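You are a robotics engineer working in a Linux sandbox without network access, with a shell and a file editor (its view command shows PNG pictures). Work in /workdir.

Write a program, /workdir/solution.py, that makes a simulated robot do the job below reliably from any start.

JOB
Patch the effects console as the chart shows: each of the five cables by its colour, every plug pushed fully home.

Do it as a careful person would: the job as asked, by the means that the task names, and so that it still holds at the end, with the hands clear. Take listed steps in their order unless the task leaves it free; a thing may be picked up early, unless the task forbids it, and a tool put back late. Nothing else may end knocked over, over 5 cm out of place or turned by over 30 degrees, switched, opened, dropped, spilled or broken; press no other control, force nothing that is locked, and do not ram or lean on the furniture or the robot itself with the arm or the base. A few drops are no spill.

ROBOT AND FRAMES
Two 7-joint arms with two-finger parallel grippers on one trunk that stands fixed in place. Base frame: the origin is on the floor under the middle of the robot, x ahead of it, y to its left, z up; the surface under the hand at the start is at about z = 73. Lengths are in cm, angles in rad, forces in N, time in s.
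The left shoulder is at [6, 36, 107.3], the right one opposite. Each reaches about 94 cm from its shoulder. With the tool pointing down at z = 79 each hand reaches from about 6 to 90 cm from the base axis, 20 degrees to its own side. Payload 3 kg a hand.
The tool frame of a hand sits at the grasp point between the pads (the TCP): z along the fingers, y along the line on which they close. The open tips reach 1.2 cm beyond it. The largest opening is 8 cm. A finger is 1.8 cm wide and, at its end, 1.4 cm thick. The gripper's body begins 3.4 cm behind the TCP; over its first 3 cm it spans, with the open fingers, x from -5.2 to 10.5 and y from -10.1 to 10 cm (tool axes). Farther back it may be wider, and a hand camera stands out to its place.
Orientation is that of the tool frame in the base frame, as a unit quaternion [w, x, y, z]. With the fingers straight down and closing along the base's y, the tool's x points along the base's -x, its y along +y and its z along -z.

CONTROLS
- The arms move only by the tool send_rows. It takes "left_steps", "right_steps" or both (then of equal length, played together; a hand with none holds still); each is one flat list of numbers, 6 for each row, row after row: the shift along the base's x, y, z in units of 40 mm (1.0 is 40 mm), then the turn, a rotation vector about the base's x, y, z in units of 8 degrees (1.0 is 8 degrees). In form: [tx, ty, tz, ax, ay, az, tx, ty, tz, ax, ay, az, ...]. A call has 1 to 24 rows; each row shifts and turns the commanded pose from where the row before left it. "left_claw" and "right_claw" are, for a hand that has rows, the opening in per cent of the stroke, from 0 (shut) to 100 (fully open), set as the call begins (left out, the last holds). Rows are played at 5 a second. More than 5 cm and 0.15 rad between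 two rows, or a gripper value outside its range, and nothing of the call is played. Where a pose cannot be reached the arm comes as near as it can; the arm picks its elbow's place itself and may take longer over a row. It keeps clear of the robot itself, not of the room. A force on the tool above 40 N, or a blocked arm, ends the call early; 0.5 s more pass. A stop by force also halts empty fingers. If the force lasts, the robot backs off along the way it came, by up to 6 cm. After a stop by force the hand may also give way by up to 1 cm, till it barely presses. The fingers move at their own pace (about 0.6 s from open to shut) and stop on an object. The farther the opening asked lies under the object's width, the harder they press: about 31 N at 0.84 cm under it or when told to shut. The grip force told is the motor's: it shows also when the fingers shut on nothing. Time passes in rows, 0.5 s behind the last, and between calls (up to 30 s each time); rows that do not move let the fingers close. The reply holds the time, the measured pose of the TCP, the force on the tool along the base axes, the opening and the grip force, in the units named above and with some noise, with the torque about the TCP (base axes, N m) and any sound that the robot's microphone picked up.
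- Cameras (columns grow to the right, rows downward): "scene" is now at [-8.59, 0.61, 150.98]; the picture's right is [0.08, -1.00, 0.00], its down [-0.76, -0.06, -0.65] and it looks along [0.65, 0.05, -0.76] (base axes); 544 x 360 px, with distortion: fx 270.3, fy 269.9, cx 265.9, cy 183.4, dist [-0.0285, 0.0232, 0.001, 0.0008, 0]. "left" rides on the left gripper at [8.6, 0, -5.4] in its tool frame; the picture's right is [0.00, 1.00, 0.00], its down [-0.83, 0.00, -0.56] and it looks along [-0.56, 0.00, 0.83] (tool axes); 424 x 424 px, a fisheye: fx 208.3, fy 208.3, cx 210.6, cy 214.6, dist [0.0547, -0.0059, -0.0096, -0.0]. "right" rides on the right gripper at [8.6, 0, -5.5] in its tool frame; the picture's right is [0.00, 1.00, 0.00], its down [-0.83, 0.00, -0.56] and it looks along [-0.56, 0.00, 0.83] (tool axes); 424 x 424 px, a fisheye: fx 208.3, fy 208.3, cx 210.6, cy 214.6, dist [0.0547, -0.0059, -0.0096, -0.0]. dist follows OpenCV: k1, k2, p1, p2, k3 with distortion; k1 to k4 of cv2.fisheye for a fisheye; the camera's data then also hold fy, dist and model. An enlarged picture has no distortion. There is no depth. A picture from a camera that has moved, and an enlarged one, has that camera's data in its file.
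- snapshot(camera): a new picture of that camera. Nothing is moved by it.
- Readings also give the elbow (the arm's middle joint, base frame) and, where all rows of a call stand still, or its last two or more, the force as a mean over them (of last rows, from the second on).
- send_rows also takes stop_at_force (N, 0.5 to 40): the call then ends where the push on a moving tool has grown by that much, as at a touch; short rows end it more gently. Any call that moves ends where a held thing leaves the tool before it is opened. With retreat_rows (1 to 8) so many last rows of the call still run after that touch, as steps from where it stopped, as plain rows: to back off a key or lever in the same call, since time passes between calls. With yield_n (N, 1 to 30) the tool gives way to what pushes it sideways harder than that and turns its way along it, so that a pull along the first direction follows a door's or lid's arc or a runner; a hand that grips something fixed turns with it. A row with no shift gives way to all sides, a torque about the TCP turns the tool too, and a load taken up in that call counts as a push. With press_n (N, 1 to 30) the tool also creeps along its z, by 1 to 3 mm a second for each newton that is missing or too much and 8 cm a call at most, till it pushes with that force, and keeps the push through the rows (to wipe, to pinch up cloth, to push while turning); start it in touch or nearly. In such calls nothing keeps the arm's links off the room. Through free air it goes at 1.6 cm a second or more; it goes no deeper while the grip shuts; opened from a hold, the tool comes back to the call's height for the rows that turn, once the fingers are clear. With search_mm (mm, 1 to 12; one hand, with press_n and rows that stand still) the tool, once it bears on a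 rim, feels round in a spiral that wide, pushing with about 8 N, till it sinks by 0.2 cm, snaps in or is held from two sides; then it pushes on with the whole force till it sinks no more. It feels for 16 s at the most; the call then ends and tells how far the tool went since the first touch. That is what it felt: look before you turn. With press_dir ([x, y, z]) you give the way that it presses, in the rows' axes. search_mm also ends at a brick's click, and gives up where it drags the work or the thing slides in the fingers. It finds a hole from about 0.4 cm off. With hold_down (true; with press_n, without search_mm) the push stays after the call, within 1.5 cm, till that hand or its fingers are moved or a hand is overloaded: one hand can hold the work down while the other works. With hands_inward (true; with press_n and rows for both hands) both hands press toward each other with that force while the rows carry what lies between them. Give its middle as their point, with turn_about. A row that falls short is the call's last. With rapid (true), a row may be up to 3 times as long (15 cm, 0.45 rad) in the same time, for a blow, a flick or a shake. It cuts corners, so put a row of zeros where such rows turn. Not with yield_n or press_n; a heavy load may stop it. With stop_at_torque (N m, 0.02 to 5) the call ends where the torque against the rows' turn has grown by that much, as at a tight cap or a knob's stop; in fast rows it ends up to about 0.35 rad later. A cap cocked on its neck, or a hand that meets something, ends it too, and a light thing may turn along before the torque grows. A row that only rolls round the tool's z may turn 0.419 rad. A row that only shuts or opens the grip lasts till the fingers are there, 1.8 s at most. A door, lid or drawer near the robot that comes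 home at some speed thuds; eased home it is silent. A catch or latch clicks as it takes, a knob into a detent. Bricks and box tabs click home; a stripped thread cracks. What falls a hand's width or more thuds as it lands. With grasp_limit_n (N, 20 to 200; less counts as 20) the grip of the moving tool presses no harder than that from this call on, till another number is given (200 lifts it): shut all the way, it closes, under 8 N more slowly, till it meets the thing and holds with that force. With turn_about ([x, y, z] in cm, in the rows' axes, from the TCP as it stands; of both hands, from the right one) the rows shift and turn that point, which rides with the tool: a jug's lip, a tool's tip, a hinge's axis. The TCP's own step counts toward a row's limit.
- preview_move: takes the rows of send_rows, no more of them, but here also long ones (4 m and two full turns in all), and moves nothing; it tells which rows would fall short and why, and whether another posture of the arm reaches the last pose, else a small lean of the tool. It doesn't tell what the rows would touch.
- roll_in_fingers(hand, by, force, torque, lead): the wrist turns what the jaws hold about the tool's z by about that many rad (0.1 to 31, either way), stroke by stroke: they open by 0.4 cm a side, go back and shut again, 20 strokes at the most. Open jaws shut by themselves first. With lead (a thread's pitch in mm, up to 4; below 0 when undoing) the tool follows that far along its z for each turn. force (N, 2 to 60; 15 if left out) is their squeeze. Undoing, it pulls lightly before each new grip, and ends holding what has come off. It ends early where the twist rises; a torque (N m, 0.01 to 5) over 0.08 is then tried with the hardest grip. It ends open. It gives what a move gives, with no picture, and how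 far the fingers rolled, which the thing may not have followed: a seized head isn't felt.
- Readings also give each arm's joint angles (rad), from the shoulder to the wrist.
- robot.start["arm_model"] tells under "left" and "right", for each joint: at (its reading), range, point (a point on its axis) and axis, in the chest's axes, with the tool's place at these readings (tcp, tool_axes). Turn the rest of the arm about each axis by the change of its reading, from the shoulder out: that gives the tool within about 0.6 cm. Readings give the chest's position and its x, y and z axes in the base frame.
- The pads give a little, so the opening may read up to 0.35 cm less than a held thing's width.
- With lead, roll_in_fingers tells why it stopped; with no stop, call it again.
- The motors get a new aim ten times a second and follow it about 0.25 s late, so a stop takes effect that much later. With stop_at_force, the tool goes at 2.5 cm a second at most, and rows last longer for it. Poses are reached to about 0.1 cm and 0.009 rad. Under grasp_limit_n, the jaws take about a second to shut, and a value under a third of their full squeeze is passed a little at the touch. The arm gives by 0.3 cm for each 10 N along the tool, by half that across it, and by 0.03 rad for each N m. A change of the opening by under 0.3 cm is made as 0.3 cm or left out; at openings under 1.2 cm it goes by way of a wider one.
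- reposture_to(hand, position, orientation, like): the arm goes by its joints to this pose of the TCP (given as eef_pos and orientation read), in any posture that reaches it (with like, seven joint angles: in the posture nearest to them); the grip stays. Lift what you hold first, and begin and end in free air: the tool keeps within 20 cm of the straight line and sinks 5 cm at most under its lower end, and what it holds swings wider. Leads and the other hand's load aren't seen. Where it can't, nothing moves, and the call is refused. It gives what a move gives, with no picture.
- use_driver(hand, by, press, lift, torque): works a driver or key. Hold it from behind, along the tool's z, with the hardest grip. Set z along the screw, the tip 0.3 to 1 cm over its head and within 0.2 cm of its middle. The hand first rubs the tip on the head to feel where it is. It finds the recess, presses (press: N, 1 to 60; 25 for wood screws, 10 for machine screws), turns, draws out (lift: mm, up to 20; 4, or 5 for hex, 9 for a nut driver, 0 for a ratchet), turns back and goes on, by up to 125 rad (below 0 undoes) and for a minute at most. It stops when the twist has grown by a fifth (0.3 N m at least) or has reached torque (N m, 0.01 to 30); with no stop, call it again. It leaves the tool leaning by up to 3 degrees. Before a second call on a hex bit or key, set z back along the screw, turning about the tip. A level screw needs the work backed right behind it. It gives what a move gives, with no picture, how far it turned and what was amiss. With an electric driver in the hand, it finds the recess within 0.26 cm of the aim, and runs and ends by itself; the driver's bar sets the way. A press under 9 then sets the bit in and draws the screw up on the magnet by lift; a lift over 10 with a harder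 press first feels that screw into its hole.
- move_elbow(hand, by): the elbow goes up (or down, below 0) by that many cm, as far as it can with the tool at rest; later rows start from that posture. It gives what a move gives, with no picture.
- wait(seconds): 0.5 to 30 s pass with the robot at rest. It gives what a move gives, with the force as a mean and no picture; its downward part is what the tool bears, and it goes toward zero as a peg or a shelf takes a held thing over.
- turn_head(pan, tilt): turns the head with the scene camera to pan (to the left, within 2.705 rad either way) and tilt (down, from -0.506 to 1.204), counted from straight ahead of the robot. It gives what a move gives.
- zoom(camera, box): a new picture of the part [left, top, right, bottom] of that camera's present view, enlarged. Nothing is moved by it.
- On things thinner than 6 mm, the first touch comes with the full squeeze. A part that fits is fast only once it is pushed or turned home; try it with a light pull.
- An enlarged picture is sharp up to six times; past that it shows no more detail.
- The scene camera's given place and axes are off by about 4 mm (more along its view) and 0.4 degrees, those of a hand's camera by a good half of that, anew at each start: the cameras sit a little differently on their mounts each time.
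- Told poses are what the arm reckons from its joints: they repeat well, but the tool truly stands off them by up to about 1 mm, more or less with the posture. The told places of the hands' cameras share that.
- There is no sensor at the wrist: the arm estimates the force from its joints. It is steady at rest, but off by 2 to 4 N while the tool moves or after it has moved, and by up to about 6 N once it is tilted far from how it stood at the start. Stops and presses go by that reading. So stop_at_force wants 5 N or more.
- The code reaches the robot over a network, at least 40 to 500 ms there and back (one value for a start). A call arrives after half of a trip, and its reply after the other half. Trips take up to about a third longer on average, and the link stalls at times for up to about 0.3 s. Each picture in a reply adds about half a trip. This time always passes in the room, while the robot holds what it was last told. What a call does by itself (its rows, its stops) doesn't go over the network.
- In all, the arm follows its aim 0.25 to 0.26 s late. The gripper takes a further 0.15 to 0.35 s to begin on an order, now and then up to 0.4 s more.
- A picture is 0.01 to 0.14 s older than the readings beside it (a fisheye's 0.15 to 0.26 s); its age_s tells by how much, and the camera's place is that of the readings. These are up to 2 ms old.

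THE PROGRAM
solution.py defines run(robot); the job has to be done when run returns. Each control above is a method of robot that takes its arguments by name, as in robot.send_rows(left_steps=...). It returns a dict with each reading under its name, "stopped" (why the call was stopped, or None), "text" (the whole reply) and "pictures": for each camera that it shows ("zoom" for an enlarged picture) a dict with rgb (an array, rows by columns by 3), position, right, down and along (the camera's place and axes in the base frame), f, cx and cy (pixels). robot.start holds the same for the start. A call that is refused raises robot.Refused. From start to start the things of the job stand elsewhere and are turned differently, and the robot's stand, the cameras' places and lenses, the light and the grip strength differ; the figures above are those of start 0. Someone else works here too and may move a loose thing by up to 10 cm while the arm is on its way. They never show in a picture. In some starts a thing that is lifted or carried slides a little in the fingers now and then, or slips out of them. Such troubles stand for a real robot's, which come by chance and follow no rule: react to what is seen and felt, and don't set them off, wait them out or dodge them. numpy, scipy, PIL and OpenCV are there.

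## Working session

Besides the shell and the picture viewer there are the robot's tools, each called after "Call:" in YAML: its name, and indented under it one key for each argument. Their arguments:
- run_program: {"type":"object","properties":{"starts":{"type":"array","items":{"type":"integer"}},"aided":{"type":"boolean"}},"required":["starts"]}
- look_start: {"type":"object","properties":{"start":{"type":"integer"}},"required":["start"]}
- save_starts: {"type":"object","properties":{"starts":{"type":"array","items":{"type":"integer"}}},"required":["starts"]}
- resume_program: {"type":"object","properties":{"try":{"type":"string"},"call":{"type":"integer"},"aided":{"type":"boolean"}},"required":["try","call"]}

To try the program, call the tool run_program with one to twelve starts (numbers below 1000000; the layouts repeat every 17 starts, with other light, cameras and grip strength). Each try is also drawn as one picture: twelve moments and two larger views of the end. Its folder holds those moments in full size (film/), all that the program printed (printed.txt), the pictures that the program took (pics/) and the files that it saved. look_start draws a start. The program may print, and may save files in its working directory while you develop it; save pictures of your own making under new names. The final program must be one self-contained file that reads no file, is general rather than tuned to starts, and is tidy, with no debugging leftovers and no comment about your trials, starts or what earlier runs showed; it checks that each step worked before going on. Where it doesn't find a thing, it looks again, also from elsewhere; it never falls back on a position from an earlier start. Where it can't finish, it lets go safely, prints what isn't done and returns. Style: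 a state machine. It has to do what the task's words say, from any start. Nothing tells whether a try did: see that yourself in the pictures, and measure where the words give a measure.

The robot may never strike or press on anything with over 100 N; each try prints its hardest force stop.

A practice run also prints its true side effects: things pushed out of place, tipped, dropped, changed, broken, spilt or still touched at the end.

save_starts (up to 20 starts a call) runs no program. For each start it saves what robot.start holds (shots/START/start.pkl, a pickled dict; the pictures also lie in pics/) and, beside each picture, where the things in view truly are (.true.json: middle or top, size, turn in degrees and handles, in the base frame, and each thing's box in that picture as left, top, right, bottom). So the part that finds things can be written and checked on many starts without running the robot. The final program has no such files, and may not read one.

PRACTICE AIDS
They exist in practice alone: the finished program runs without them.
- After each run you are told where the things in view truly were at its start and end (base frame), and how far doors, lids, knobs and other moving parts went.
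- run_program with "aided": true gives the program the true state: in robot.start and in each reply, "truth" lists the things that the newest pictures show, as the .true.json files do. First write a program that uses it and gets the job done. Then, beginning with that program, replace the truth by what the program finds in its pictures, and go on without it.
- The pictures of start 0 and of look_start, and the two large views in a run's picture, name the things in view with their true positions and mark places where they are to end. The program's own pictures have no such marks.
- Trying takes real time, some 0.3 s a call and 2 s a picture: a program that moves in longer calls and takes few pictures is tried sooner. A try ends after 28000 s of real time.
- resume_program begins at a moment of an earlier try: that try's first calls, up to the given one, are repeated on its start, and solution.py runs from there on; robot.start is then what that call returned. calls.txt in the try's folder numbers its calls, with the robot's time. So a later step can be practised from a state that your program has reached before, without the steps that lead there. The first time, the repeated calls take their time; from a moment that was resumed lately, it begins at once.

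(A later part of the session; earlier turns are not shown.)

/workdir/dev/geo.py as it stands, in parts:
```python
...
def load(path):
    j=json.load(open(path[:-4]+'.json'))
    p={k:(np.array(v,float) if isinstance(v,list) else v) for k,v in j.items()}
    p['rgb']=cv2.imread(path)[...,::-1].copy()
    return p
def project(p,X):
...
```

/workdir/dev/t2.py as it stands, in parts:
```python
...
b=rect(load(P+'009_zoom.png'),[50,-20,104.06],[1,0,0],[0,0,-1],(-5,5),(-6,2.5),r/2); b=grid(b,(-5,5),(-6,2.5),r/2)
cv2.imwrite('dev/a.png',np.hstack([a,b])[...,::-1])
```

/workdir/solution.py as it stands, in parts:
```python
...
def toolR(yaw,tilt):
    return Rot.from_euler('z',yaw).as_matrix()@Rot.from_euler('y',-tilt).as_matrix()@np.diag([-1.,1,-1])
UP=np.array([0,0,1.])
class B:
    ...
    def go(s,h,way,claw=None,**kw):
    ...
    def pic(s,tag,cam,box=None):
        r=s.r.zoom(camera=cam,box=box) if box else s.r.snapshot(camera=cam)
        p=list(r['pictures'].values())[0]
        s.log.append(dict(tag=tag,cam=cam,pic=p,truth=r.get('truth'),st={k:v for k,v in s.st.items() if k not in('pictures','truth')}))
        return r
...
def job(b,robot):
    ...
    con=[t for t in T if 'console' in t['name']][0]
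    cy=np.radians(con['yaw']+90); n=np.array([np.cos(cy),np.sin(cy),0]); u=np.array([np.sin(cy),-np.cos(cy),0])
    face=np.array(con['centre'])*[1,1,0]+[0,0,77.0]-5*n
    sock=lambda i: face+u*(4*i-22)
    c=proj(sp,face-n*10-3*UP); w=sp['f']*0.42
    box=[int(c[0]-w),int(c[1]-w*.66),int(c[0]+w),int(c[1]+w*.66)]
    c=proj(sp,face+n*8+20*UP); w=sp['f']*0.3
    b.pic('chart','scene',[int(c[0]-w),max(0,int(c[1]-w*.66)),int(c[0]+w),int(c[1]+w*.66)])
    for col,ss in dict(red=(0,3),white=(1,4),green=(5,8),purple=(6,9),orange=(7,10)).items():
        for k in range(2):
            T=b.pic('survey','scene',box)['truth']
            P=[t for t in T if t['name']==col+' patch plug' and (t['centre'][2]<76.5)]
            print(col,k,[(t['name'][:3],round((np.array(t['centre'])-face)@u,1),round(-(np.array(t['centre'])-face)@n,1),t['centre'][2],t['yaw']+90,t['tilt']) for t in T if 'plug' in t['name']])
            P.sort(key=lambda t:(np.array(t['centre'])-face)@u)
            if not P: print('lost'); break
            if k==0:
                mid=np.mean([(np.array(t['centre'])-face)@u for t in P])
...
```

Call:
run_program:
  starts: [0,3]
  aided: true

```text
start 0: the program crashed; ended at 4 s after 3 calls; force stops 0; side effects: none; picture: runs/005_start0/film.png
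truly, at the start (base frame, cm): red patch cable middle [42.0, 11.3, 73.3]; red patch plug middle [51.1, 20.2, 73.7], turned -59.0 degrees; red patch plug middle [54.2, 15.0, 73.7], turned -59.0 degrees; white patch cable middle [39.7, 29.8, 73.3]; white patch plug middle [51.9, 33.4, 73.7], turned -87.0 degrees; white patch plug middle [52.2, 27.4, 73.7], turned -87.0 degrees; green patch cable middle [43.2, -15.1, 73.5]; green patch plug middle [51.1, -6.0, 73.7], turned -56.0 degrees; green patch plug middle [55.7, -10.3, 73.7], turned -59.0 degrees; purple patch cable middle [47.3, 0.8, 73.3]; purple patch plug middle [57.4, 8.5, 73.7], turned -66.0 degrees; purple patch plug middle [59.8, 3.0, 73.7], turned -66.0 degrees; orange patch cable middle [43.8, -18.0, 73.5]; orange patch plug middle [56.7, -19.8, 73.7], turned -113.0 degrees; orange patch plug middle [53.9, -25.3, 73.7], turned -109.0 degrees; effects console middle [74.1, 3.0, 76.7], turned -88.0 degrees
truly, at the end (base frame, cm): red patch cable middle [42.0, 11.3, 73.3]; red patch plug middle [51.1, 20.2, 73.7], turned -59.0 degrees; red patch plug middle [54.2, 15.0, 73.7], turned -59.0 degrees; white patch cable middle [39.7, 29.8, 73.3]; white patch plug middle [51.9, 33.4, 73.7], turned -87.0 degrees; white patch plug middle [52.2, 27.4, 73.7], turned -87.0 degrees; green patch cable middle [43.2, -15.1, 73.5]; green patch plug middle [51.1, -6.0, 73.7], turned -56.0 degrees; green patch plug middle [55.7, -10.3, 73.7], turned -59.0 degrees; purple patch cable middle [47.3, 0.8, 73.3]; purple patch plug middle [57.4, 8.5, 73.7], turned -66.0 degrees; purple patch plug middle [59.8, 3.0, 73.7], turned -66.0 degrees; orange patch cable middle [43.8, -18.0, 73.5]; orange patch plug middle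 [56.7, -19.8, 73.7], turned -113.0 degrees; orange patch plug middle [53.9, -25.3, 73.7], turned -109.0 degrees
   left 1.3 [44.93, 38.02, 101.99] [-0.6, -1.4, -1.2] 7.99 None None
   right 3.2 [45.0, -38.06, 101.98] [-0.6, 1.7, 0.4] 7.99 None None
Traceback (most recent call last):
  File "solution.py", line 42, in run
    try: job(b,robot)
         ~~~^^^^^^^^^
  File "solution.py", line 49, in job
    con=[t for t in T if 'console' in t['name']][0]
        ~~~~~~~~~~~~~~~~~~~~~~~~~~~~~~~~~~~~~~~~^^^
IndexError: list index out of range

start 3: the program crashed; ended at 3 s after 3 calls; force stops 0; side effects: none; picture: runs/005_start3/film.png
truly, at the start (base frame, cm): red patch cable middle [55.9, -1.9, 73.5]; red patch plug middle [67.7, 3.3, 73.7], turned -79.0 degrees; red patch plug middle [68.4, -3.0, 73.7], turned -81.0 degrees; white patch cable middle [69.5, 22.7, 73.3]; white patch plug middle [81.9, 25.4, 73.7], turned -91.0 degrees; white patch plug middle [81.8, 19.4, 73.7], turned -91.0 degrees; green patch cable middle [54.9, -22.0, 73.3]; green patch plug middle [67.6, -21.0, 73.7], turned -99.0 degrees; green patch plug middle [66.7, -27.0, 73.7], turned -99.0 degrees; purple patch cable middle [56.1, -9.4, 73.5]; purple patch plug middle [68.3, -6.5, 73.7], turned -92.0 degrees; purple patch plug middle [68.6, -13.0, 73.7], turned -93.0 degrees; orange patch cable middle [50.3, -34.3, 73.3]; orange patch plug middle [63.1, -34.9, 73.7], turned -107.0 degrees; orange patch plug middle [61.3, -40.7, 73.7], turned -107.0 degrees
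truly, at the end (base frame, cm): red patch cable middle [55.9, -1.9, 73.5]; red patch plug middle [67.7, 3.3, 73.7], turned -79.0 degrees; red patch plug middle [68.4, -3.0, 73.7], turned -81.0 degrees; white patch cable middle [69.5, 22.7, 73.3]; white patch plug middle [81.9, 25.4, 73.7], turned -91.0 degrees; white patch plug middle [81.8, 19.4, 73.7], turned -91.0 degrees; green patch cable middle [54.9, -22.0, 73.3]; green patch plug middle [67.6, -21.0, 73.7], turned -99.0 degrees; green patch plug middle [66.7, -27.0, 73.7], turned -99.0 degrees; purple patch cable middle [56.1, -9.4, 73.5]; purple patch plug middle [68.3, -6.5, 73.7], turned -92.0 degrees; purple patch plug middle [68.6, -13.0, 73.7], turned -93.0 degrees; orange patch cable middle [50.3, -34.3, 73.3]; orange patch plug middle [63.1, -34.9, 73.7], turned -107.0 degrees; orange patch plug middle [61.3, -40.7, 73.7], turned -107.0 degrees
   left 1.8 [44.98, 37.96, 101.99] [-0.8, -1.1, -0.3] 8.0 None None
   right 3.0 [44.91, -38.02, 101.99] [1.0, -2.6, 1.7] 8.0 None None
Traceback (most recent call last):
  File "solution.py", line 42, in run
    try: job(b,robot)
         ~~~^^^^^^^^^
  File "solution.py", line 49, in job
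    con=[t for t in T if 'console' in t['name']][0]
        ~~~~~~~~~~~~~~~~~~~~~~~~~~~~~~~~~~~~~~~~^^^
IndexError: list index out of range
```

```bash
cd /workdir; ls runs/*
```

```text
runs/002_start0:
calls.txt
film
film.png
pics
printed.txt
solution.py

runs/003_start0:
calls.txt
film
film.png
pics
printed.txt
solution.py

runs/004_start0:
calls.txt
film
film.png
pics
printed.txt
solution.py

runs/005_start0:
calls.txt
film
film.png
log.pkl
pics
printed.txt
solution.py

runs/005_start3:
calls.txt
film
film.png
log.pkl
pics
printed.txt
solution.py
```

```bash
cd /workdir; cat > dev/con.py <<'E'
import sys; sys.path.insert(0,'dev')
from geo import *
import pickle
TABLE=73.0
MODULE_RGB=np.array([(72,78,92),(175,45,42),(185,185,180),(40,115,135),(42,42,48),(215,185,85)],float)
def sample(pic,X,img=None):
    q=project(pic,X).astype(np.float32)
    return cv2.remap(pic['rgb'] if img is None else img,q[...,0],q[...,1],cv2.INTER_LINEAR,borderMode=cv2.BORDER_REPLICATE)
def coarse(pic):
    best=(-1,)
    res=.5
    A,Bv=np.meshgrid(np.arange(50,100,res),np.arange(-70,70,res),indexing='ij')
    t=np.zeros((int(16/res),int(48/res),3),np.float32)
    for k in range(6):
        t[:,k*16:(k+1)*16]=MODULE_RGB[k]
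    t[:12]*=.7
    for yaw in np.radians(np.arange(-30,31,2.)):
        n=np.array([np.cos(yaw),np.sin(yaw),0]);u=np.array([np.sin(yaw),-np.cos(yaw),0])
        X=A[...,None]*n+Bv[...,None]*u+[0,0,TABLE+7]
        im=sample(pic,X).astype(np.float32)
        f=lambda a:np.dstack([a.mean(2)*.5,a[...,0]-a[...,1],(a[...,0]+a[...,1])/2-a[...,2]]).astype(np.float32)
        m=cv2.matchTemplate(f(im),f(t),cv2.TM_CCOEFF_NORMED)
        i,j=np.unravel_index(m.argmax(),m.shape)
        if m[i,j]>best[0]: best=(m[i,j],X[i,j]+n*(6-res/2)+u*(24-res/2),np.degrees(yaw))
    return best
if __name__=='__main__':
  for s in range(17):
    d=pickle.load(open(f'shots/{s}/start.pkl','rb'))
    T=json.load(open(f'shots/{s}/pics/000_scene.true.json'))['things']
    c=[(t['centre'],t['yaw']+90) for t in T if 'console' in t['name']]
    b=coarse(d['pictures']['scene'])
    print(s,round(b[0],2),np.round(b[1]+[5,0,0],1),round(b[2]),c)
E
python3 dev/con.py
```

```text
0 0.9 [74.2  3.2 80. ] 2 [([74.1, 3.0, 76.7], 2.0)]
1 0.92 [72.3  9.  80. ] 4 [([71.3, 8.3, 76.7], 2.0)]
2 0.9 [ 72.2 -11.2  80. ] 0 [([71.3, -11.3, 76.7], 1.0)]
3 0.91 [ 82.8 -14.5  80. ] -2 []
4 0.92 [78.8  3.2 80. ] 0 [([77.8, 2.7, 76.7], 1.0)]
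5 0.91 [82.5  4.5 80. ] -2 [([80.8, 4.1, 76.7], -2.0)]
6 0.9 [77.1 -5.3 80. ] -4 [([78.4, -5.8, 76.7], -6.0)]
7 0.9 [80.7 -3.4 80. ] -2 [([79.5, -3.0, 76.7], -2.0)]
8 0.9 [79.4  2.2 80. ] -2 [([80.3, 1.7, 76.7], 0.0)]
9 0.89 [74.9 -2.8 80. ] 2 [([75.1, -2.6, 76.7], 5.0)]
10 0.92 [77.4  7.3 80. ] 4 [([77.6, 7.5, 76.7], 2.0)]
11 0.87 [75.7  1.7 80. ] 2 [([76.4, 2.3, 76.7], 1.0)]
12 0.91 [72.3 14.1 80. ] 2 [([72.1, 14.0, 76.7], 2.0)]
13 0.92 [78.3  4.7 80. ] -4 [([76.8, 3.9, 76.7], -2.0)]
14 0.91 [79.6 -2.6 80. ] 4 [([78.8, -1.9, 76.7], 4.0)]
15 0.92 [83.1 11.7 80. ] 4 [([82.9, 11.9, 76.7], 2.0)]
16 0.92 [70. -6. 80.] 2 [([70.6, -6.7, 76.7], 2.0)]
```

```bash
cd /workdir; sed -i "s/con=\[t for t in T if 'console' in t\['name'\]\]\[0\]/con=[t for t in robot.start['truth'] if 'console' in t['name']][0]/" solution.py; python3 - <<'E'
s=open('/workdir/solution.py').read()
s=s.replace("    for col,ss in dict(","""    for h,sg in(('left',-1),('right',1)):
        p=face+u*sg*10-n*12+UP*7
        b.go(h,[(p+UP*8,toolR(cy,th),4.5),(p,toolR(cy,th),3)],claw=100)
        b.pic('con',h); b.pic('conz',h,[100,150,324,374])
        b.go(h,[(p+UP*2-n*12,toolR(cy,0),3)])
        b.pic('finger',h,[90,160,334,404])
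        b.go(h,[(p+UP*2-n*12,toolR(cy,0),3)],claw=34)
        b.pic('finger2',h,[150,220,274,344])
        b.go(h,[(park[h],toolR(0,0),4.5)])
    for col,ss in dict(""")
open('/workdir/solution.py','w').write(s)
E
```

```text
(no output)
```

Call:
run_program:
  starts: [0,13,15]
  aided: true

```text
start 0: the program ran to its end; ended at 331 s after 191 calls; force stops 1, the hardest at 52 N; side effects: none; picture: runs/006_start0/film.png
truly, at the start (base frame, cm): red patch cable middle [42.0, 11.3, 73.3]; red patch plug middle [51.1, 20.2, 73.7], turned -59.0 degrees; red patch plug middle [54.2, 15.0, 73.7], turned -59.0 degrees; white patch cable middle [39.7, 29.8, 73.3]; white patch plug middle [51.9, 33.4, 73.7], turned -87.0 degrees; white patch plug middle [52.2, 27.4, 73.7], turned -87.0 degrees; green patch cable middle [43.2, -15.1, 73.5]; green patch plug middle [51.1, -6.0, 73.7], turned -56.0 degrees; green patch plug middle [55.7, -10.3, 73.7], turned -59.0 degrees; purple patch cable middle [47.3, 0.8, 73.3]; purple patch plug middle [57.4, 8.5, 73.7], turned -66.0 degrees; purple patch plug middle [59.8, 3.0, 73.7], turned -66.0 degrees; orange patch cable middle [43.8, -18.0, 73.5]; orange patch plug middle [56.7, -19.8, 73.7], turned -113.0 degrees; orange patch plug middle [53.9, -25.3, 73.7], turned -109.0 degrees; effects console middle [74.1, 3.0, 76.7], turned -88.0 degrees
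truly, at the end (base frame, cm): red patch cable middle [55.8, 16.5, 75.5]; red patch plug middle [67.0, 24.0, 77.0], turned -82.0 degrees; red patch plug middle [68.6, 12.1, 77.0], turned -83.0 degrees; white patch cable middle [56.3, 12.4, 75.7]; white patch plug middle [67.6, 20.0, 77.0], turned -82.0 degrees; white patch plug middle [69.2, 8.1, 77.0], turned -82.0 degrees; green patch cable middle [58.9, -2.5, 75.2]; green patch plug middle [69.7, 4.2, 77.0], turned -82.0 degrees; green patch plug middle [71.3, -7.7, 77.0], turned -83.0 degrees; purple patch cable middle [56.3, -3.2, 75.7]; purple patch plug middle [66.2, 1.1, 73.7], turned 101.0 degrees; purple patch plug middle [64.4, -14.2, 73.7], turned 30.0 degrees; orange patch cable middle [59.1, -10.3, 76.0]; orange patch plug middle [70.0, -3.9, 77.0], turned -82.0 degrees; orange patch plug middle [72.4, -15.6, 77.0], turned -82.0 degrees
 it sank and bears again, or is held from two sides; the commanded pose is now the measured one']
   right 290.3 [65.68, -3.48, 77.68] [-2.1, 0.6, 1.0] 2.39 None None
   right 291.8 [65.7, -3.49, 81.56] [-1.1, 1.3, -0.9] 2.39 None None
   right 295.9 [45.03, -37.96, 101.9] [-0.3, 2.0, 0.0] 2.39 None None
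orange 1 [('red', np.float64(-21.8), np.float64(1.4), 77.0, 3.0, 90), ('red', np.float64(-9.8), np.float64(1.4), 77.0, 2.0, 90), ('whi', np.float64(-17.8), np.float64(1.5), 77.0, 3.0, 90), ('whi', np.float64(-5.8), np.float64(1.3), 77.0, 2.0, 90), ('gre', np.float64(-1.8), np.float64(1.2), 77.0, 3.0, 90), ('gre', np.float64(10.1), np.float64(1.2), 77.0, 2.0, 90), ('pur', np.float64(1.7), np.float64(4.6), 73.7, 175.0, 90), ('pur', np.float64(14.5), np.float64(6.7), 73.7, 130.0, 90), ('ora', np.float64(6.2), np.float64(2.0), 77.0, 3.0, 90), ('ora', np.float64(22.5), np.float64(18.7), 73.7, -69.0, 90)]
   right 299.8 [51.38, -20.65, 81.41] [-0.6, 1.0, 0.5] 2.68 None None
   right 303.0 [50.69, -18.8, 74.36] [-0.4, 0.7, 1.0] 2.68 None None
   right 304.4 [50.69, -18.8, 74.35] [-0.3, 0.6, 1.1] 1.3 None None
   right 309.3 [63.3, -15.43, 77.6] [-2.4, 0.5, 1.1] 1.3 None None
   right 312.1 [64.86, -15.39, 77.64] [-4.0, -0.6, 0.9] 1.3 None None
   right 322.2 [71.05, -15.81, 77.63] [-25.1, -2.4, 1.2] 1.28 None snap
   left to go -4.495398444617728 ['chest position: [-0.05, 0.01, 107.29]', 'chest axes: [[1.0, 0.0, 0.0005], [0.0, 1.0, 0.0001], [-0.0005, -0.0001, 1.0]]', 'head pan, tilt: [0.08, 0.864]', 'heard: snap']
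   right 324.5 [71.06, -15.82, 77.64] [-3.5, 0.3, 0.6] 2.38 None None
   right 325.9 [72.4, -15.95, 78.31] [-6.4, -0.2, 1.5] 2.38 stopped in row 3 (right hand): the force on the tool passed its limit at 52 N (the readings are from after the stop); the commanded pose is now the measured one None
   right 329.8 [45.02, -37.91, 101.87] [0.2, 2.7, -1.0] 2.38 None None
[('red', np.float64(-21.2), np.float64(1.4), 77.0, 8.0, 90), ('red', np.float64(-9.3), np.float64(0.2), 77.0, 7.0, 90), ('whi', np.float64(-17.2), np.float64(0.9), 77.0, 8.0, 90), ('whi', np.float64(-5.3), np.float64(-0.3), 77.0, 8.0, 90), ('gre', np.float64(-1.4), np.float64(-0.6), 77.0, 8.0, 90), ('gre', np.float64(10.6), np.float64(-1.8), 77.0, 7.0, 90), ('pur', np.float64(1.6), np.float64(3.0), 73.7, 191.0, 90), ('pur', np.float64(16.9), np.float64(5.3), 73.7, 120.0, 90), ('ora', np.float64(6.8), np.float64(-0.7), 77.0, 8.0, 90), ('ora', np.float64(18.5), np.float64(-2.7), 77.0, 8.0, 90)]

start 13: the program ran to its end; ended at 338 s after 191 calls; force stops 3, the hardest at 55 N; side effects: none; picture: runs/006_start13/film.png
truly, at the start (base frame, cm): red patch cable middle [50.3, 20.8, 73.6]; red patch plug middle [63.1, 18.9, 73.7], turned -113.0 degrees; red patch plug middle [60.5, 13.4, 73.7], turned -110.0 degrees; white patch cable middle [51.4, 25.4, 73.3]; white patch plug middle [62.5, 31.6, 73.7], turned -75.0 degrees; white patch plug middle [64.1, 25.8, 73.7], turned -75.0 degrees; green patch cable middle [50.4, -15.2, 73.3]; green patch plug middle [60.1, -7.1, 73.7], turned -65.0 degrees; green patch plug middle [62.9, -12.4, 73.7], turned -64.0 degrees; purple patch cable middle [51.2, -3.3, 73.3]; purple patch plug middle [59.4, 6.4, 73.7], turned -54.0 degrees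; purple patch plug middle [63.0, 1.6, 73.7], turned -54.0 degrees; orange patch cable middle [51.8, -18.2, 73.7]; orange patch plug middle [65.4, -19.1, 73.7], turned -104.0 degrees; orange patch plug middle [61.7, -24.8, 73.7], turned -105.0 degrees; effects console middle [76.8, 3.9, 76.7], turned -92.0 degrees
truly, at the end (base frame, cm): red patch cable middle [66.9, 16.5, 81.6]; red patch plug middle [72.9, 25.2, 77.0], turned -87.0 degrees; red patch plug middle [73.4, 13.2, 77.0], turned -87.0 degrees; white patch cable middle [58.3, 15.7, 76.7]; white patch plug middle [65.4, 27.5, 73.7], turned -46.0 degrees; white patch plug middle [71.7, 11.3, 75.1], turned -75.0 degrees; green patch cable middle [61.9, -2.5, 75.5]; green patch plug middle [73.8, 5.2, 77.0], turned -87.0 degrees; green patch plug middle [73.5, -6.8, 77.0], turned -87.0 degrees; purple patch cable middle [59.9, -2.7, 74.5]; purple patch plug middle [63.4, 14.7, 73.7], turned -25.0 degrees; purple patch plug middle [74.6, -10.7, 77.0], turned -88.0 degrees; orange patch cable middle [57.1, -7.4, 74.4]; orange patch plug middle [72.3, -2.8, 76.9], turned -89.0 degrees; orange patch plug middle [61.6, -22.4, 73.7], turned -148.0 degrees
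pan, tilt: [0.127, 0.855]', 'stops so far: 2, the hardest at 40 N']
   right 293.8 [69.74, -2.27, 78.04] [0.1, -2.0, 0.8] 2.38 None None
   right 295.3 [73.17, -2.9, 82.63] [-0.6, -2.0, 0.1] 2.38 None None
   right 299.5 [48.69, -38.52, 102.68] [-1.8, -0.3, 0.3] 2.38 None None
orange 1 [('red', np.float64(-21.5), np.float64(-0.2), 77.0, 0.0, 90), ('red', np.float64(-9.6), np.float64(-0.8), 77.0, 0.0, 91), ('whi', np.float64(-23.3), np.float64(7.3), 73.7, 44.0, 90), ('whi', np.float64(-7.6), np.float64(1.0), 75.1, 22.0, 62), ('gre', np.float64(-1.6), np.float64(-1.1), 77.0, 0.0, 90), ('gre', np.float64(10.5), np.float64(-0.8), 77.0, 0.0, 91), ('pur', np.float64(-10.3), np.float64(8.9), 73.7, 60.0, 90), ('pur', np.float64(14.4), np.float64(-1.8), 77.0, 0.0, 90), ('ora', np.float64(6.5), np.float64(0.4), 76.9, 1.0, 92), ('ora', np.float64(27.1), np.float64(9.6), 73.7, -59.0, 90)]
   right 303.4 [64.94, -23.63, 82.13] [1.5, -0.6, 0.7] 2.69 None None
   right 305.7 [64.09, -21.75, 75.58] [-1.2, -1.6, 7.8] 2.69 None None
   right 307.0 [63.93, -21.9, 75.17] [0.4, -1.1, 0.8] 0.0 None None
   right 311.2 [68.2, -14.19, 79.17] [0.0, -1.4, 0.3] 0.0 None None
   right 313.1 [69.75, -14.23, 79.15] [-1.0, -2.2, 1.5] 0.0 None None
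   right 330.3 [73.54, -14.65, 80.29] [-8.2, 1.9, -6.6] 0.0 None None
   left to go -5.589371567749152 ['chest position: [-0.0, 0.03, 107.3]', 'chest axes: [[1.0, 0.0, 0.0], [0.0, 1.0, -0.0001], [0.0, 0.0001, 1.0]]', 'head pan, tilt: [0.127, 0.855]', 'stops so far: 2, the hardest at 40 N']
   right 332.2 [73.47, -14.79, 80.27] [-3.8, -4.8, 0.3] 2.35 None None
   right 334.4 [79.55, -15.68, 85.19] [-4.8, -2.2, 0.9] 2.4 stopped in row 7 (right hand): the force on the tool passed its limit at 55 N (the readings are from after the stop); the commanded pose is now the measured one None
   right 337.6 [44.99, -37.98, 102.03] [0.8, -1.2, -0.5] 2.4 None None
[('red', np.float64(-21.2), np.float64(-0.4), 77.0, 3.0, 90), ('red', np.float64(-9.2), np.float64(-1.3), 77.0, 3.0, 91), ('whi', np.float64(-23.2), np.float64(7.2), 73.7, 44.0, 90), ('whi', np.float64(-7.2), np.float64(0.4), 75.1, 15.0, 62), ('gre', np.float64(-1.2), np.float64(-2.0), 77.0, 3.0, 90), ('gre', np.float64(10.8), np.float64(-2.1), 77.0, 3.0, 91), ('pur', np.float64(-10.3), np.float64(8.8), 73.7, 65.0, 90), ('pur', np.float64(14.7), np.float64(-3.3), 77.0, 2.0, 90), ('ora', np.float64(6.9), np.float64(-0.7), 76.9, 1.0, 92), ('ora', np.float64(26.8), np.float64(9.3), 73.7, -58.0, 90)]

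start 15: the program ran to its end; ended at 354 s after 191 calls; force stops 4, the hardest at 53 N; side effects: none; picture: runs/006_start15/film.png
truly, at the start (base frame, cm): red patch cable middle [55.1, 24.0, 73.3]; red patch plug middle [67.8, 22.7, 73.7], turned -109.0 degrees; red patch plug middle [65.8, 17.1, 73.7], turned -109.0 degrees; white patch cable middle [57.4, 39.7, 73.3]; white patch plug middle [70.2, 38.9, 73.7], turned -107.0 degrees; white patch plug middle [68.4, 33.1, 73.7], turned -107.0 degrees; green patch cable middle [55.6, 1.9, 73.3]; green patch plug middle [68.4, 2.3, 73.7], turned -101.0 degrees; green patch plug middle [67.1, -3.6, 73.7], turned -102.0 degrees; purple patch cable middle [56.7, 9.8, 73.5]; purple patch plug middle [68.8, 12.6, 73.7], turned -91.0 degrees; purple patch plug middle [69.2, 8.4, 73.7], turned -83.0 degrees; orange patch cable middle [63.8, -29.1, 73.3]; orange patch plug middle [73.9, -21.3, 73.7], turned -66.0 degrees; orange patch plug middle [76.3, -26.8, 73.7], turned -66.0 degrees; effects console middle [82.9, 11.9, 76.7], turned -88.0 degrees
truly, at the end (base frame, cm): red patch cable middle [63.9, 20.6, 80.7]; red patch plug middle [71.8, 30.9, 77.0], turned -81.0 degrees; red patch plug middle [73.7, 19.1, 77.0], turned -81.0 degrees; white patch cable middle [62.6, 22.5, 75.9]; white patch plug middle [72.3, 36.0, 73.7], turned -46.0 degrees; white patch plug middle [74.4, 15.1, 77.0], turned -81.0 degrees; green patch cable middle [60.4, 4.2, 73.5]; green patch plug middle [71.9, 10.8, 73.7], turned -75.0 degrees; green patch plug middle [73.3, 1.9, 73.7], turned -85.0 degrees; purple patch cable middle [56.8, 9.8, 73.3]; purple patch plug middle [68.8, 12.6, 73.7],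 turned -92.0 degrees; purple patch plug middle [69.4, 7.9, 73.7], turned -85.0 degrees; orange patch cable middle [60.6, -6.5, 73.3]; orange patch plug middle [74.8, -6.2, 73.7], turned -100.0 degrees; orange patch plug middle [69.7, -15.0, 73.7], turned -113.0 degrees
 left to go 2.5115985923175996 ['chest position: [-0.01, 0.0, 107.29]', 'chest axes: [[1.0, 0.0, 0.0002], [0.0, 1.0, 0.0001], [-0.0002, -0.0001, 1.0]]', 'head pan, tilt: [0.113, 0.78]', 'stops so far: 4, the hardest at 53 N']
   right 309.2 [72.39, 5.94, 78.1] [-0.4, -1.2, -0.4] 2.42 None None
   right 310.5 [72.85, 5.95, 81.67] [-0.3, -1.8, -2.1] 2.42 None None
   right 314.5 [45.4, -37.91, 101.51] [0.9, -0.6, -1.4] 2.42 None None
orange 1 [('red', np.float64(-19.4), np.float64(5.4), 77.0, 9.0, 90), ('red', np.float64(-7.5), np.float64(3.9), 77.0, 9.0, 90), ('whi', np.float64(-24.5), np.float64(4.8), 73.7, 44.0, 90), ('whi', np.float64(-3.5), np.float64(3.4), 77.0, 9.0, 90), ('gre', np.float64(0.8), np.float64(6.0), 73.7, 15.0, 90), ('gre', np.float64(9.7), np.float64(4.9), 73.7, 5.0, 90), ('pur', np.float64(-1.2), np.float64(9.1), 73.7, -2.0, 90), ('pur', np.float64(3.4), np.float64(8.9), 73.7, 3.0, 90), ('ora', np.float64(6.0), np.float64(4.9), 73.7, 11.0, 90), ('ora', np.float64(25.3), np.float64(9.5), 73.7, -42.0, 90)]
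   right 318.7 [74.09, 5.75, 80.95] [-0.4, -1.5, -0.8] 2.71 None None
   right 321.3 [72.32, 5.52, 75.1] [-0.9, -4.3, 15.4] 2.69 None None
   right 322.6 [72.27, 5.51, 74.78] [-2.1, -2.9, 13.6] 1.24 None None
   right 326.5 [72.56, -6.35, 77.67] [-0.4, -1.9, -1.1] 1.24 None None
   right 328.6 [74.11, -6.35, 77.62] [-1.0, -0.7, -0.9] 1.24 None None
   right 346.0 [74.36, -5.94, 77.21] [-9.1, -5.0, -0.3] 1.22 None None
   left to go 0.9574046839156902 ['chest position: [-0.01, 0.0, 107.29]', 'chest axes: [[1.0, 0.0, 0.0002], [0.0, 1.0, 0.0001], [-0.0002, -0.0001, 1.0]]', 'head pan, tilt: [0.113, 0.78]', 'stops so far: 4, the hardest at 53 N']
   right 348.0 [74.36, -5.92, 77.19] [-0.2, -0.7, 0.0] 2.42 None None
   right 349.3 [75.34, -5.36, 80.56] [-0.7, -0.6, -1.2] 2.42 None None
   right 353.7 [46.04, -37.34, 101.32] [-0.1, -0.7, 0.2] 2.42 None None
[('red', np.float64(-19.4), np.float64(5.4), 77.0, 9.0, 90), ('red', np.float64(-7.5), np.float64(3.9), 77.0, 9.0, 90), ('whi', np.float64(-24.5), np.float64(4.8), 73.7, 44.0, 90), ('whi', np.float64(-3.5), np.float64(3.4), 77.0, 9.0, 90), ('gre', np.float64(0.7), np.float64(6.0), 73.7, 15.0, 90), ('gre', np.float64(9.7), np.float64(4.9), 73.7, 5.0, 90), ('pur', np.float64(-1.2), np.float64(9.1), 73.7, -2.0, 90), ('pur', np.float64(3.5), np.float64(8.6), 73.7, 5.0, 90), ('ora', np.float64(17.8), np.float64(3.7), 73.7, -10.0, 90), ('ora', np.float64(26.4), np.float64(9.1), 73.7, -23.0, 90)]
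```

```bash
cd /workdir; ls runs/
```

```text
002_start0
003_start0
004_start0
005_start0
005_start3
006_start0
006_start13
006_start15
```

```bash
cd /workdir; sed 's/np.float64//g' runs/006_start0/printed.txt | sed "s/\['chest.*//; s/\[\"left j.*//; s/the commanded pose.*//" | grep -v "^   \(left\|right\) .* 2.[3-7][0-9]* None None" | cut -c1-130 | tail -n +10 | head -75
cat > dev/show.py <<'E'
import sys,pickle,numpy as np,cv2
# show.py run tag cols scale [from to]
L=pickle.load(open(f'runs/{sys.argv[1]}/log.pkl','rb'))
tags=sys.argv[2].split(','); cols=int(sys.argv[3]); sc=float(sys.argv[4])
ims=[]
for k,e in enumerate(L):
    if e['tag'] in tags:
        i=cv2.resize(e['pic']['rgb'][...,::-1],None,fx=sc,fy=sc,interpolation=cv2.INTER_CUBIC if sc>1 else cv2.INTER_AREA)
        cv2.putText(i,f"{k} {e['tag']}",(3,14),0,0.5,(0,255,255),1); ims.append(i)
if len(sys.argv)>5: ims=ims[int(sys.argv[5]):int(sys.argv[6])]
H=max(i.shape[0] for i in ims); W=max(i.shape[1] for i in ims)
o=np.zeros((-(-len(ims)//cols)*H,cols*W,3),np.uint8)
for k,i in enumerate(ims): o[k//cols*H:k//cols*H+i.shape[0],k%cols*W:k%cols*W+i.shape[1]]=i
cv2.imwrite('dev/a.png',o)
E
python3 dev/show.py 006_start0 survey,end 4 0.9; cp dev/a.png dev/b.png;  python3 dev/show.py 006_start13 survey,end 4 0.9
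```

```text
   left 42.4 [63.44, 24.64, 77.81] [-2.6, -0.2, -1.5] 1.28 None None
   left 47.4 [65.29, 24.65, 77.79] [-2.3, -1.1, 0.5] 1.28 stopped in row 10 (left hand): it sank and bears again, or is held from 
   left to go -0.15094091757092437 
red 1 [('red', (-21.9), (1.5), 77.0, 2.0, 90), ('red', (-10.5), (9.4), 73.7, -30.0, 90), ('whi', (-31.2), (16.1), 73.7, 3.0, 90), 
   left 62.4 [57.92, 13.8, 74.35] [-0.3, -1.8, -0.9] 1.3 None None
   left 66.3 [62.32, 12.63, 77.54] [-0.9, -0.9, 0.2] 1.3 None None
   left 69.1 [63.88, 12.63, 77.57] [-2.2, -0.7, 0.0] 1.3 None None
   left 76.2 [65.76, 12.68, 77.65] [-1.6, -2.1, -1.1] 1.3 stopped in row 10 (left hand): it sank and bears again, or is held from 
   left to go -0.20290763074096504 
white 0 [('red', (-21.9), (1.5), 77.0, 2.0, 90), ('red', (-9.9), (1.5), 77.0, 2.0, 90), ('whi', (-31.2), (16.1), 73.7, 3.0, 90), (
   left 91.2 [50.7, 27.32, 74.42] [-1.1, -0.1, 0.5] 1.3 None None
   left 96.6 [62.44, 8.58, 77.65] [-1.8, -0.1, -1.1] 1.3 None None
   left 99.5 [63.98, 8.63, 77.67] [-0.7, -1.4, -1.4] 1.3 None None
   left 104.0 [65.96, 8.66, 77.7] [-1.7, -0.7, 0.1] 1.28 stopped in row 10 (left hand): it sank and bears again, or is held from t
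   left to go -0.26248981940071997 
white 1 [('red', (-21.9), (1.5), 77.0, 2.0, 90), ('red', (-9.9), (1.5), 77.0, 2.0, 90), ('whi', (-28.7), (15.3), 73.7, 74.0, 90), 
   left 120.0 [52.49, 29.49, 74.52] [-1.3, -0.9, 0.3] 1.28 None None
   left 124.9 [62.14, 20.56, 77.93] [-1.5, -0.8, -0.4] 1.28 None None
   left 127.7 [63.66, 20.59, 77.85] [-2.5, -1.0, -2.3] 1.28 None None
   left 132.2 [65.49, 20.65, 77.83] [-3.0, -0.7, -1.6] 1.28 stopped in row 10 (left hand): it sank and bears again, or is held fro
   left to go -0.21122109616472937 
green 0 [('red', (-21.9), (1.5), 77.0, 2.0, 90), ('red', (-9.9), (1.5), 77.0, 2.0, 90), ('whi', (-17.9), (1.5), 77.0, 2.0, 90), ('
   right 147.5 [49.81, -6.91, 74.55] [-0.6, -0.5, 0.9] 1.28 None None
   right 152.3 [62.6, 4.67, 77.92] [-0.7, 0.0, -0.2] 1.28 None None
   right 155.2 [64.16, 4.61, 77.89] [-3.3, -1.2, 0.5] 1.28 None None
   right 159.7 [66.07, 4.67, 77.83] [-4.4, -0.6, 0.6] 1.28 stopped in row 10 (right hand): it sank and bears again, or is held fro
   left to go -0.2331738185298422 
green 1 [('red', (-21.9), (1.5), 77.0, 2.0, 90), ('red', (-9.9), (1.5), 77.0, 2.0, 90), ('whi', (-17.9), (1.5), 77.0, 2.0, 90), ('
   right 175.4 [60.69, -10.82, 74.55] [-0.9, -0.6, 1.2] 1.3 None None
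   right 179.3 [63.09, -7.43, 77.84] [0.4, 1.0, 0.8] 1.3 None None
   right 182.1 [64.62, -7.39, 77.88] [-2.2, 1.4, 0.1] 1.3 None None
   right 186.6 [66.56, -7.3, 77.75] [-3.3, 1.3, -0.1] 1.3 stopped in row 10 (right hand): it sank and bears again, or is held from
   left to go -0.30512834824027485 
purple 0 [('red', (-21.9), (1.5), 77.0, 2.0, 90), ('red', (-9.9), (1.5), 77.0, 2.0, 90), ('whi', (-17.9), (1.5), 77.0, 2.0, 90), (
   right 202.6 [58.58, 2.37, 74.96] [2.5, 0.9, 5.9] 1.22 None None
   right 207.3 [63.04, -11.43, 78.34] [-1.4, 0.9, 0.2] 1.21 None None
   right 210.4 [64.41, -11.42, 78.26] [-3.0, 0.1, 0.3] 1.21 stopped in row 4 (right hand): the force on the tool changed by as muc
   right 222.6 [69.11, -11.39, 80.15] [-4.4, -0.2, 0.4] 1.22 stopped in row 10 (right hand): it sank and bears again, or is held f
   left to go -2.7108360156257385 
purple 1 [('red', (-21.8), (1.4), 77.0, 3.0, 90), ('red', (-9.8), (1.4), 77.0, 2.0, 90), ('whi', (-17.8), (1.5), 77.0, 3.0, 90), (
   left 238.5 [61.49, 1.16, 74.51] [-1.4, -0.8, 0.6] 1.28 None None
   left 242.4 [62.67, 0.59, 77.86] [-0.4, 0.7, -1.1] 1.28 None None
   left 245.6 [63.88, 0.56, 77.73] [-1.9, 0.0, -0.7] 1.28 stopped in row 4 (left hand): the force on the tool changed by as much a
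   left 259.8 [68.54, 0.7, 79.7] [-3.9, 0.9, -0.2] 1.28 stopped in row 10 (left hand): it sank and bears again, or is held from tw
   left to go -2.563118159358094 
orange 0 [('red', (-21.8), (1.4), 77.0, 3.0, 90), ('red', (-9.8), (1.4), 77.0, 2.0, 90), ('whi', (-17.8), (1.5), 77.0, 3.0, 90), (
   right 276.1 [55.77, -19.92, 74.41] [-0.5, -0.3, 0.9] 1.3 None None
   right 281.2 [62.8, -3.29, 77.67] [-0.6, -0.3, 0.9] 1.3 None None
   right 284.1 [64.4, -3.39, 77.72] [-2.4, -1.2, -0.4] 1.3 None None
   right 288.3 [65.68, -3.48, 77.68] [-2.9, -0.2, 1.2] 1.3 stopped in row 10 (right hand): it sank and bears again, or is held fro
   left to go 0.44101950213297225 
orange 1 [('red', (-21.8), (1.4), 77.0, 3.0, 90), ('red', (-9.8), (1.4), 77.0, 2.0, 90), ('whi', (-17.8), (1.5), 77.0, 3.0, 90), (
   right 304.4 [50.69, -18.8, 74.35] [-0.3, 0.6, 1.1] 1.3 None None
   right 309.3 [63.3, -15.43, 77.6] [-2.4, 0.5, 1.1] 1.3 None None
   right 312.1 [64.86, -15.39, 77.64] [-4.0, -0.6, 0.9] 1.3 None None
   right 322.2 [71.05, -15.81, 77.63] [-25.1, -2.4, 1.2] 1.28 None snap
   left to go -4.495398444617728 
   right 325.9 [72.4, -15.95, 78.31] [-6.4, -0.2, 1.5] 2.38 stopped in row 3 (right hand): the force on the tool passed its limit 
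[('red', (-21.2), (1.4), 77.0, 8.0, 90), ('red', (-9.3), (0.2), 77.0, 7.0, 90), ('whi', (-17.2), (0.9), 77.0, 8.0, 90), ('whi', (-
```

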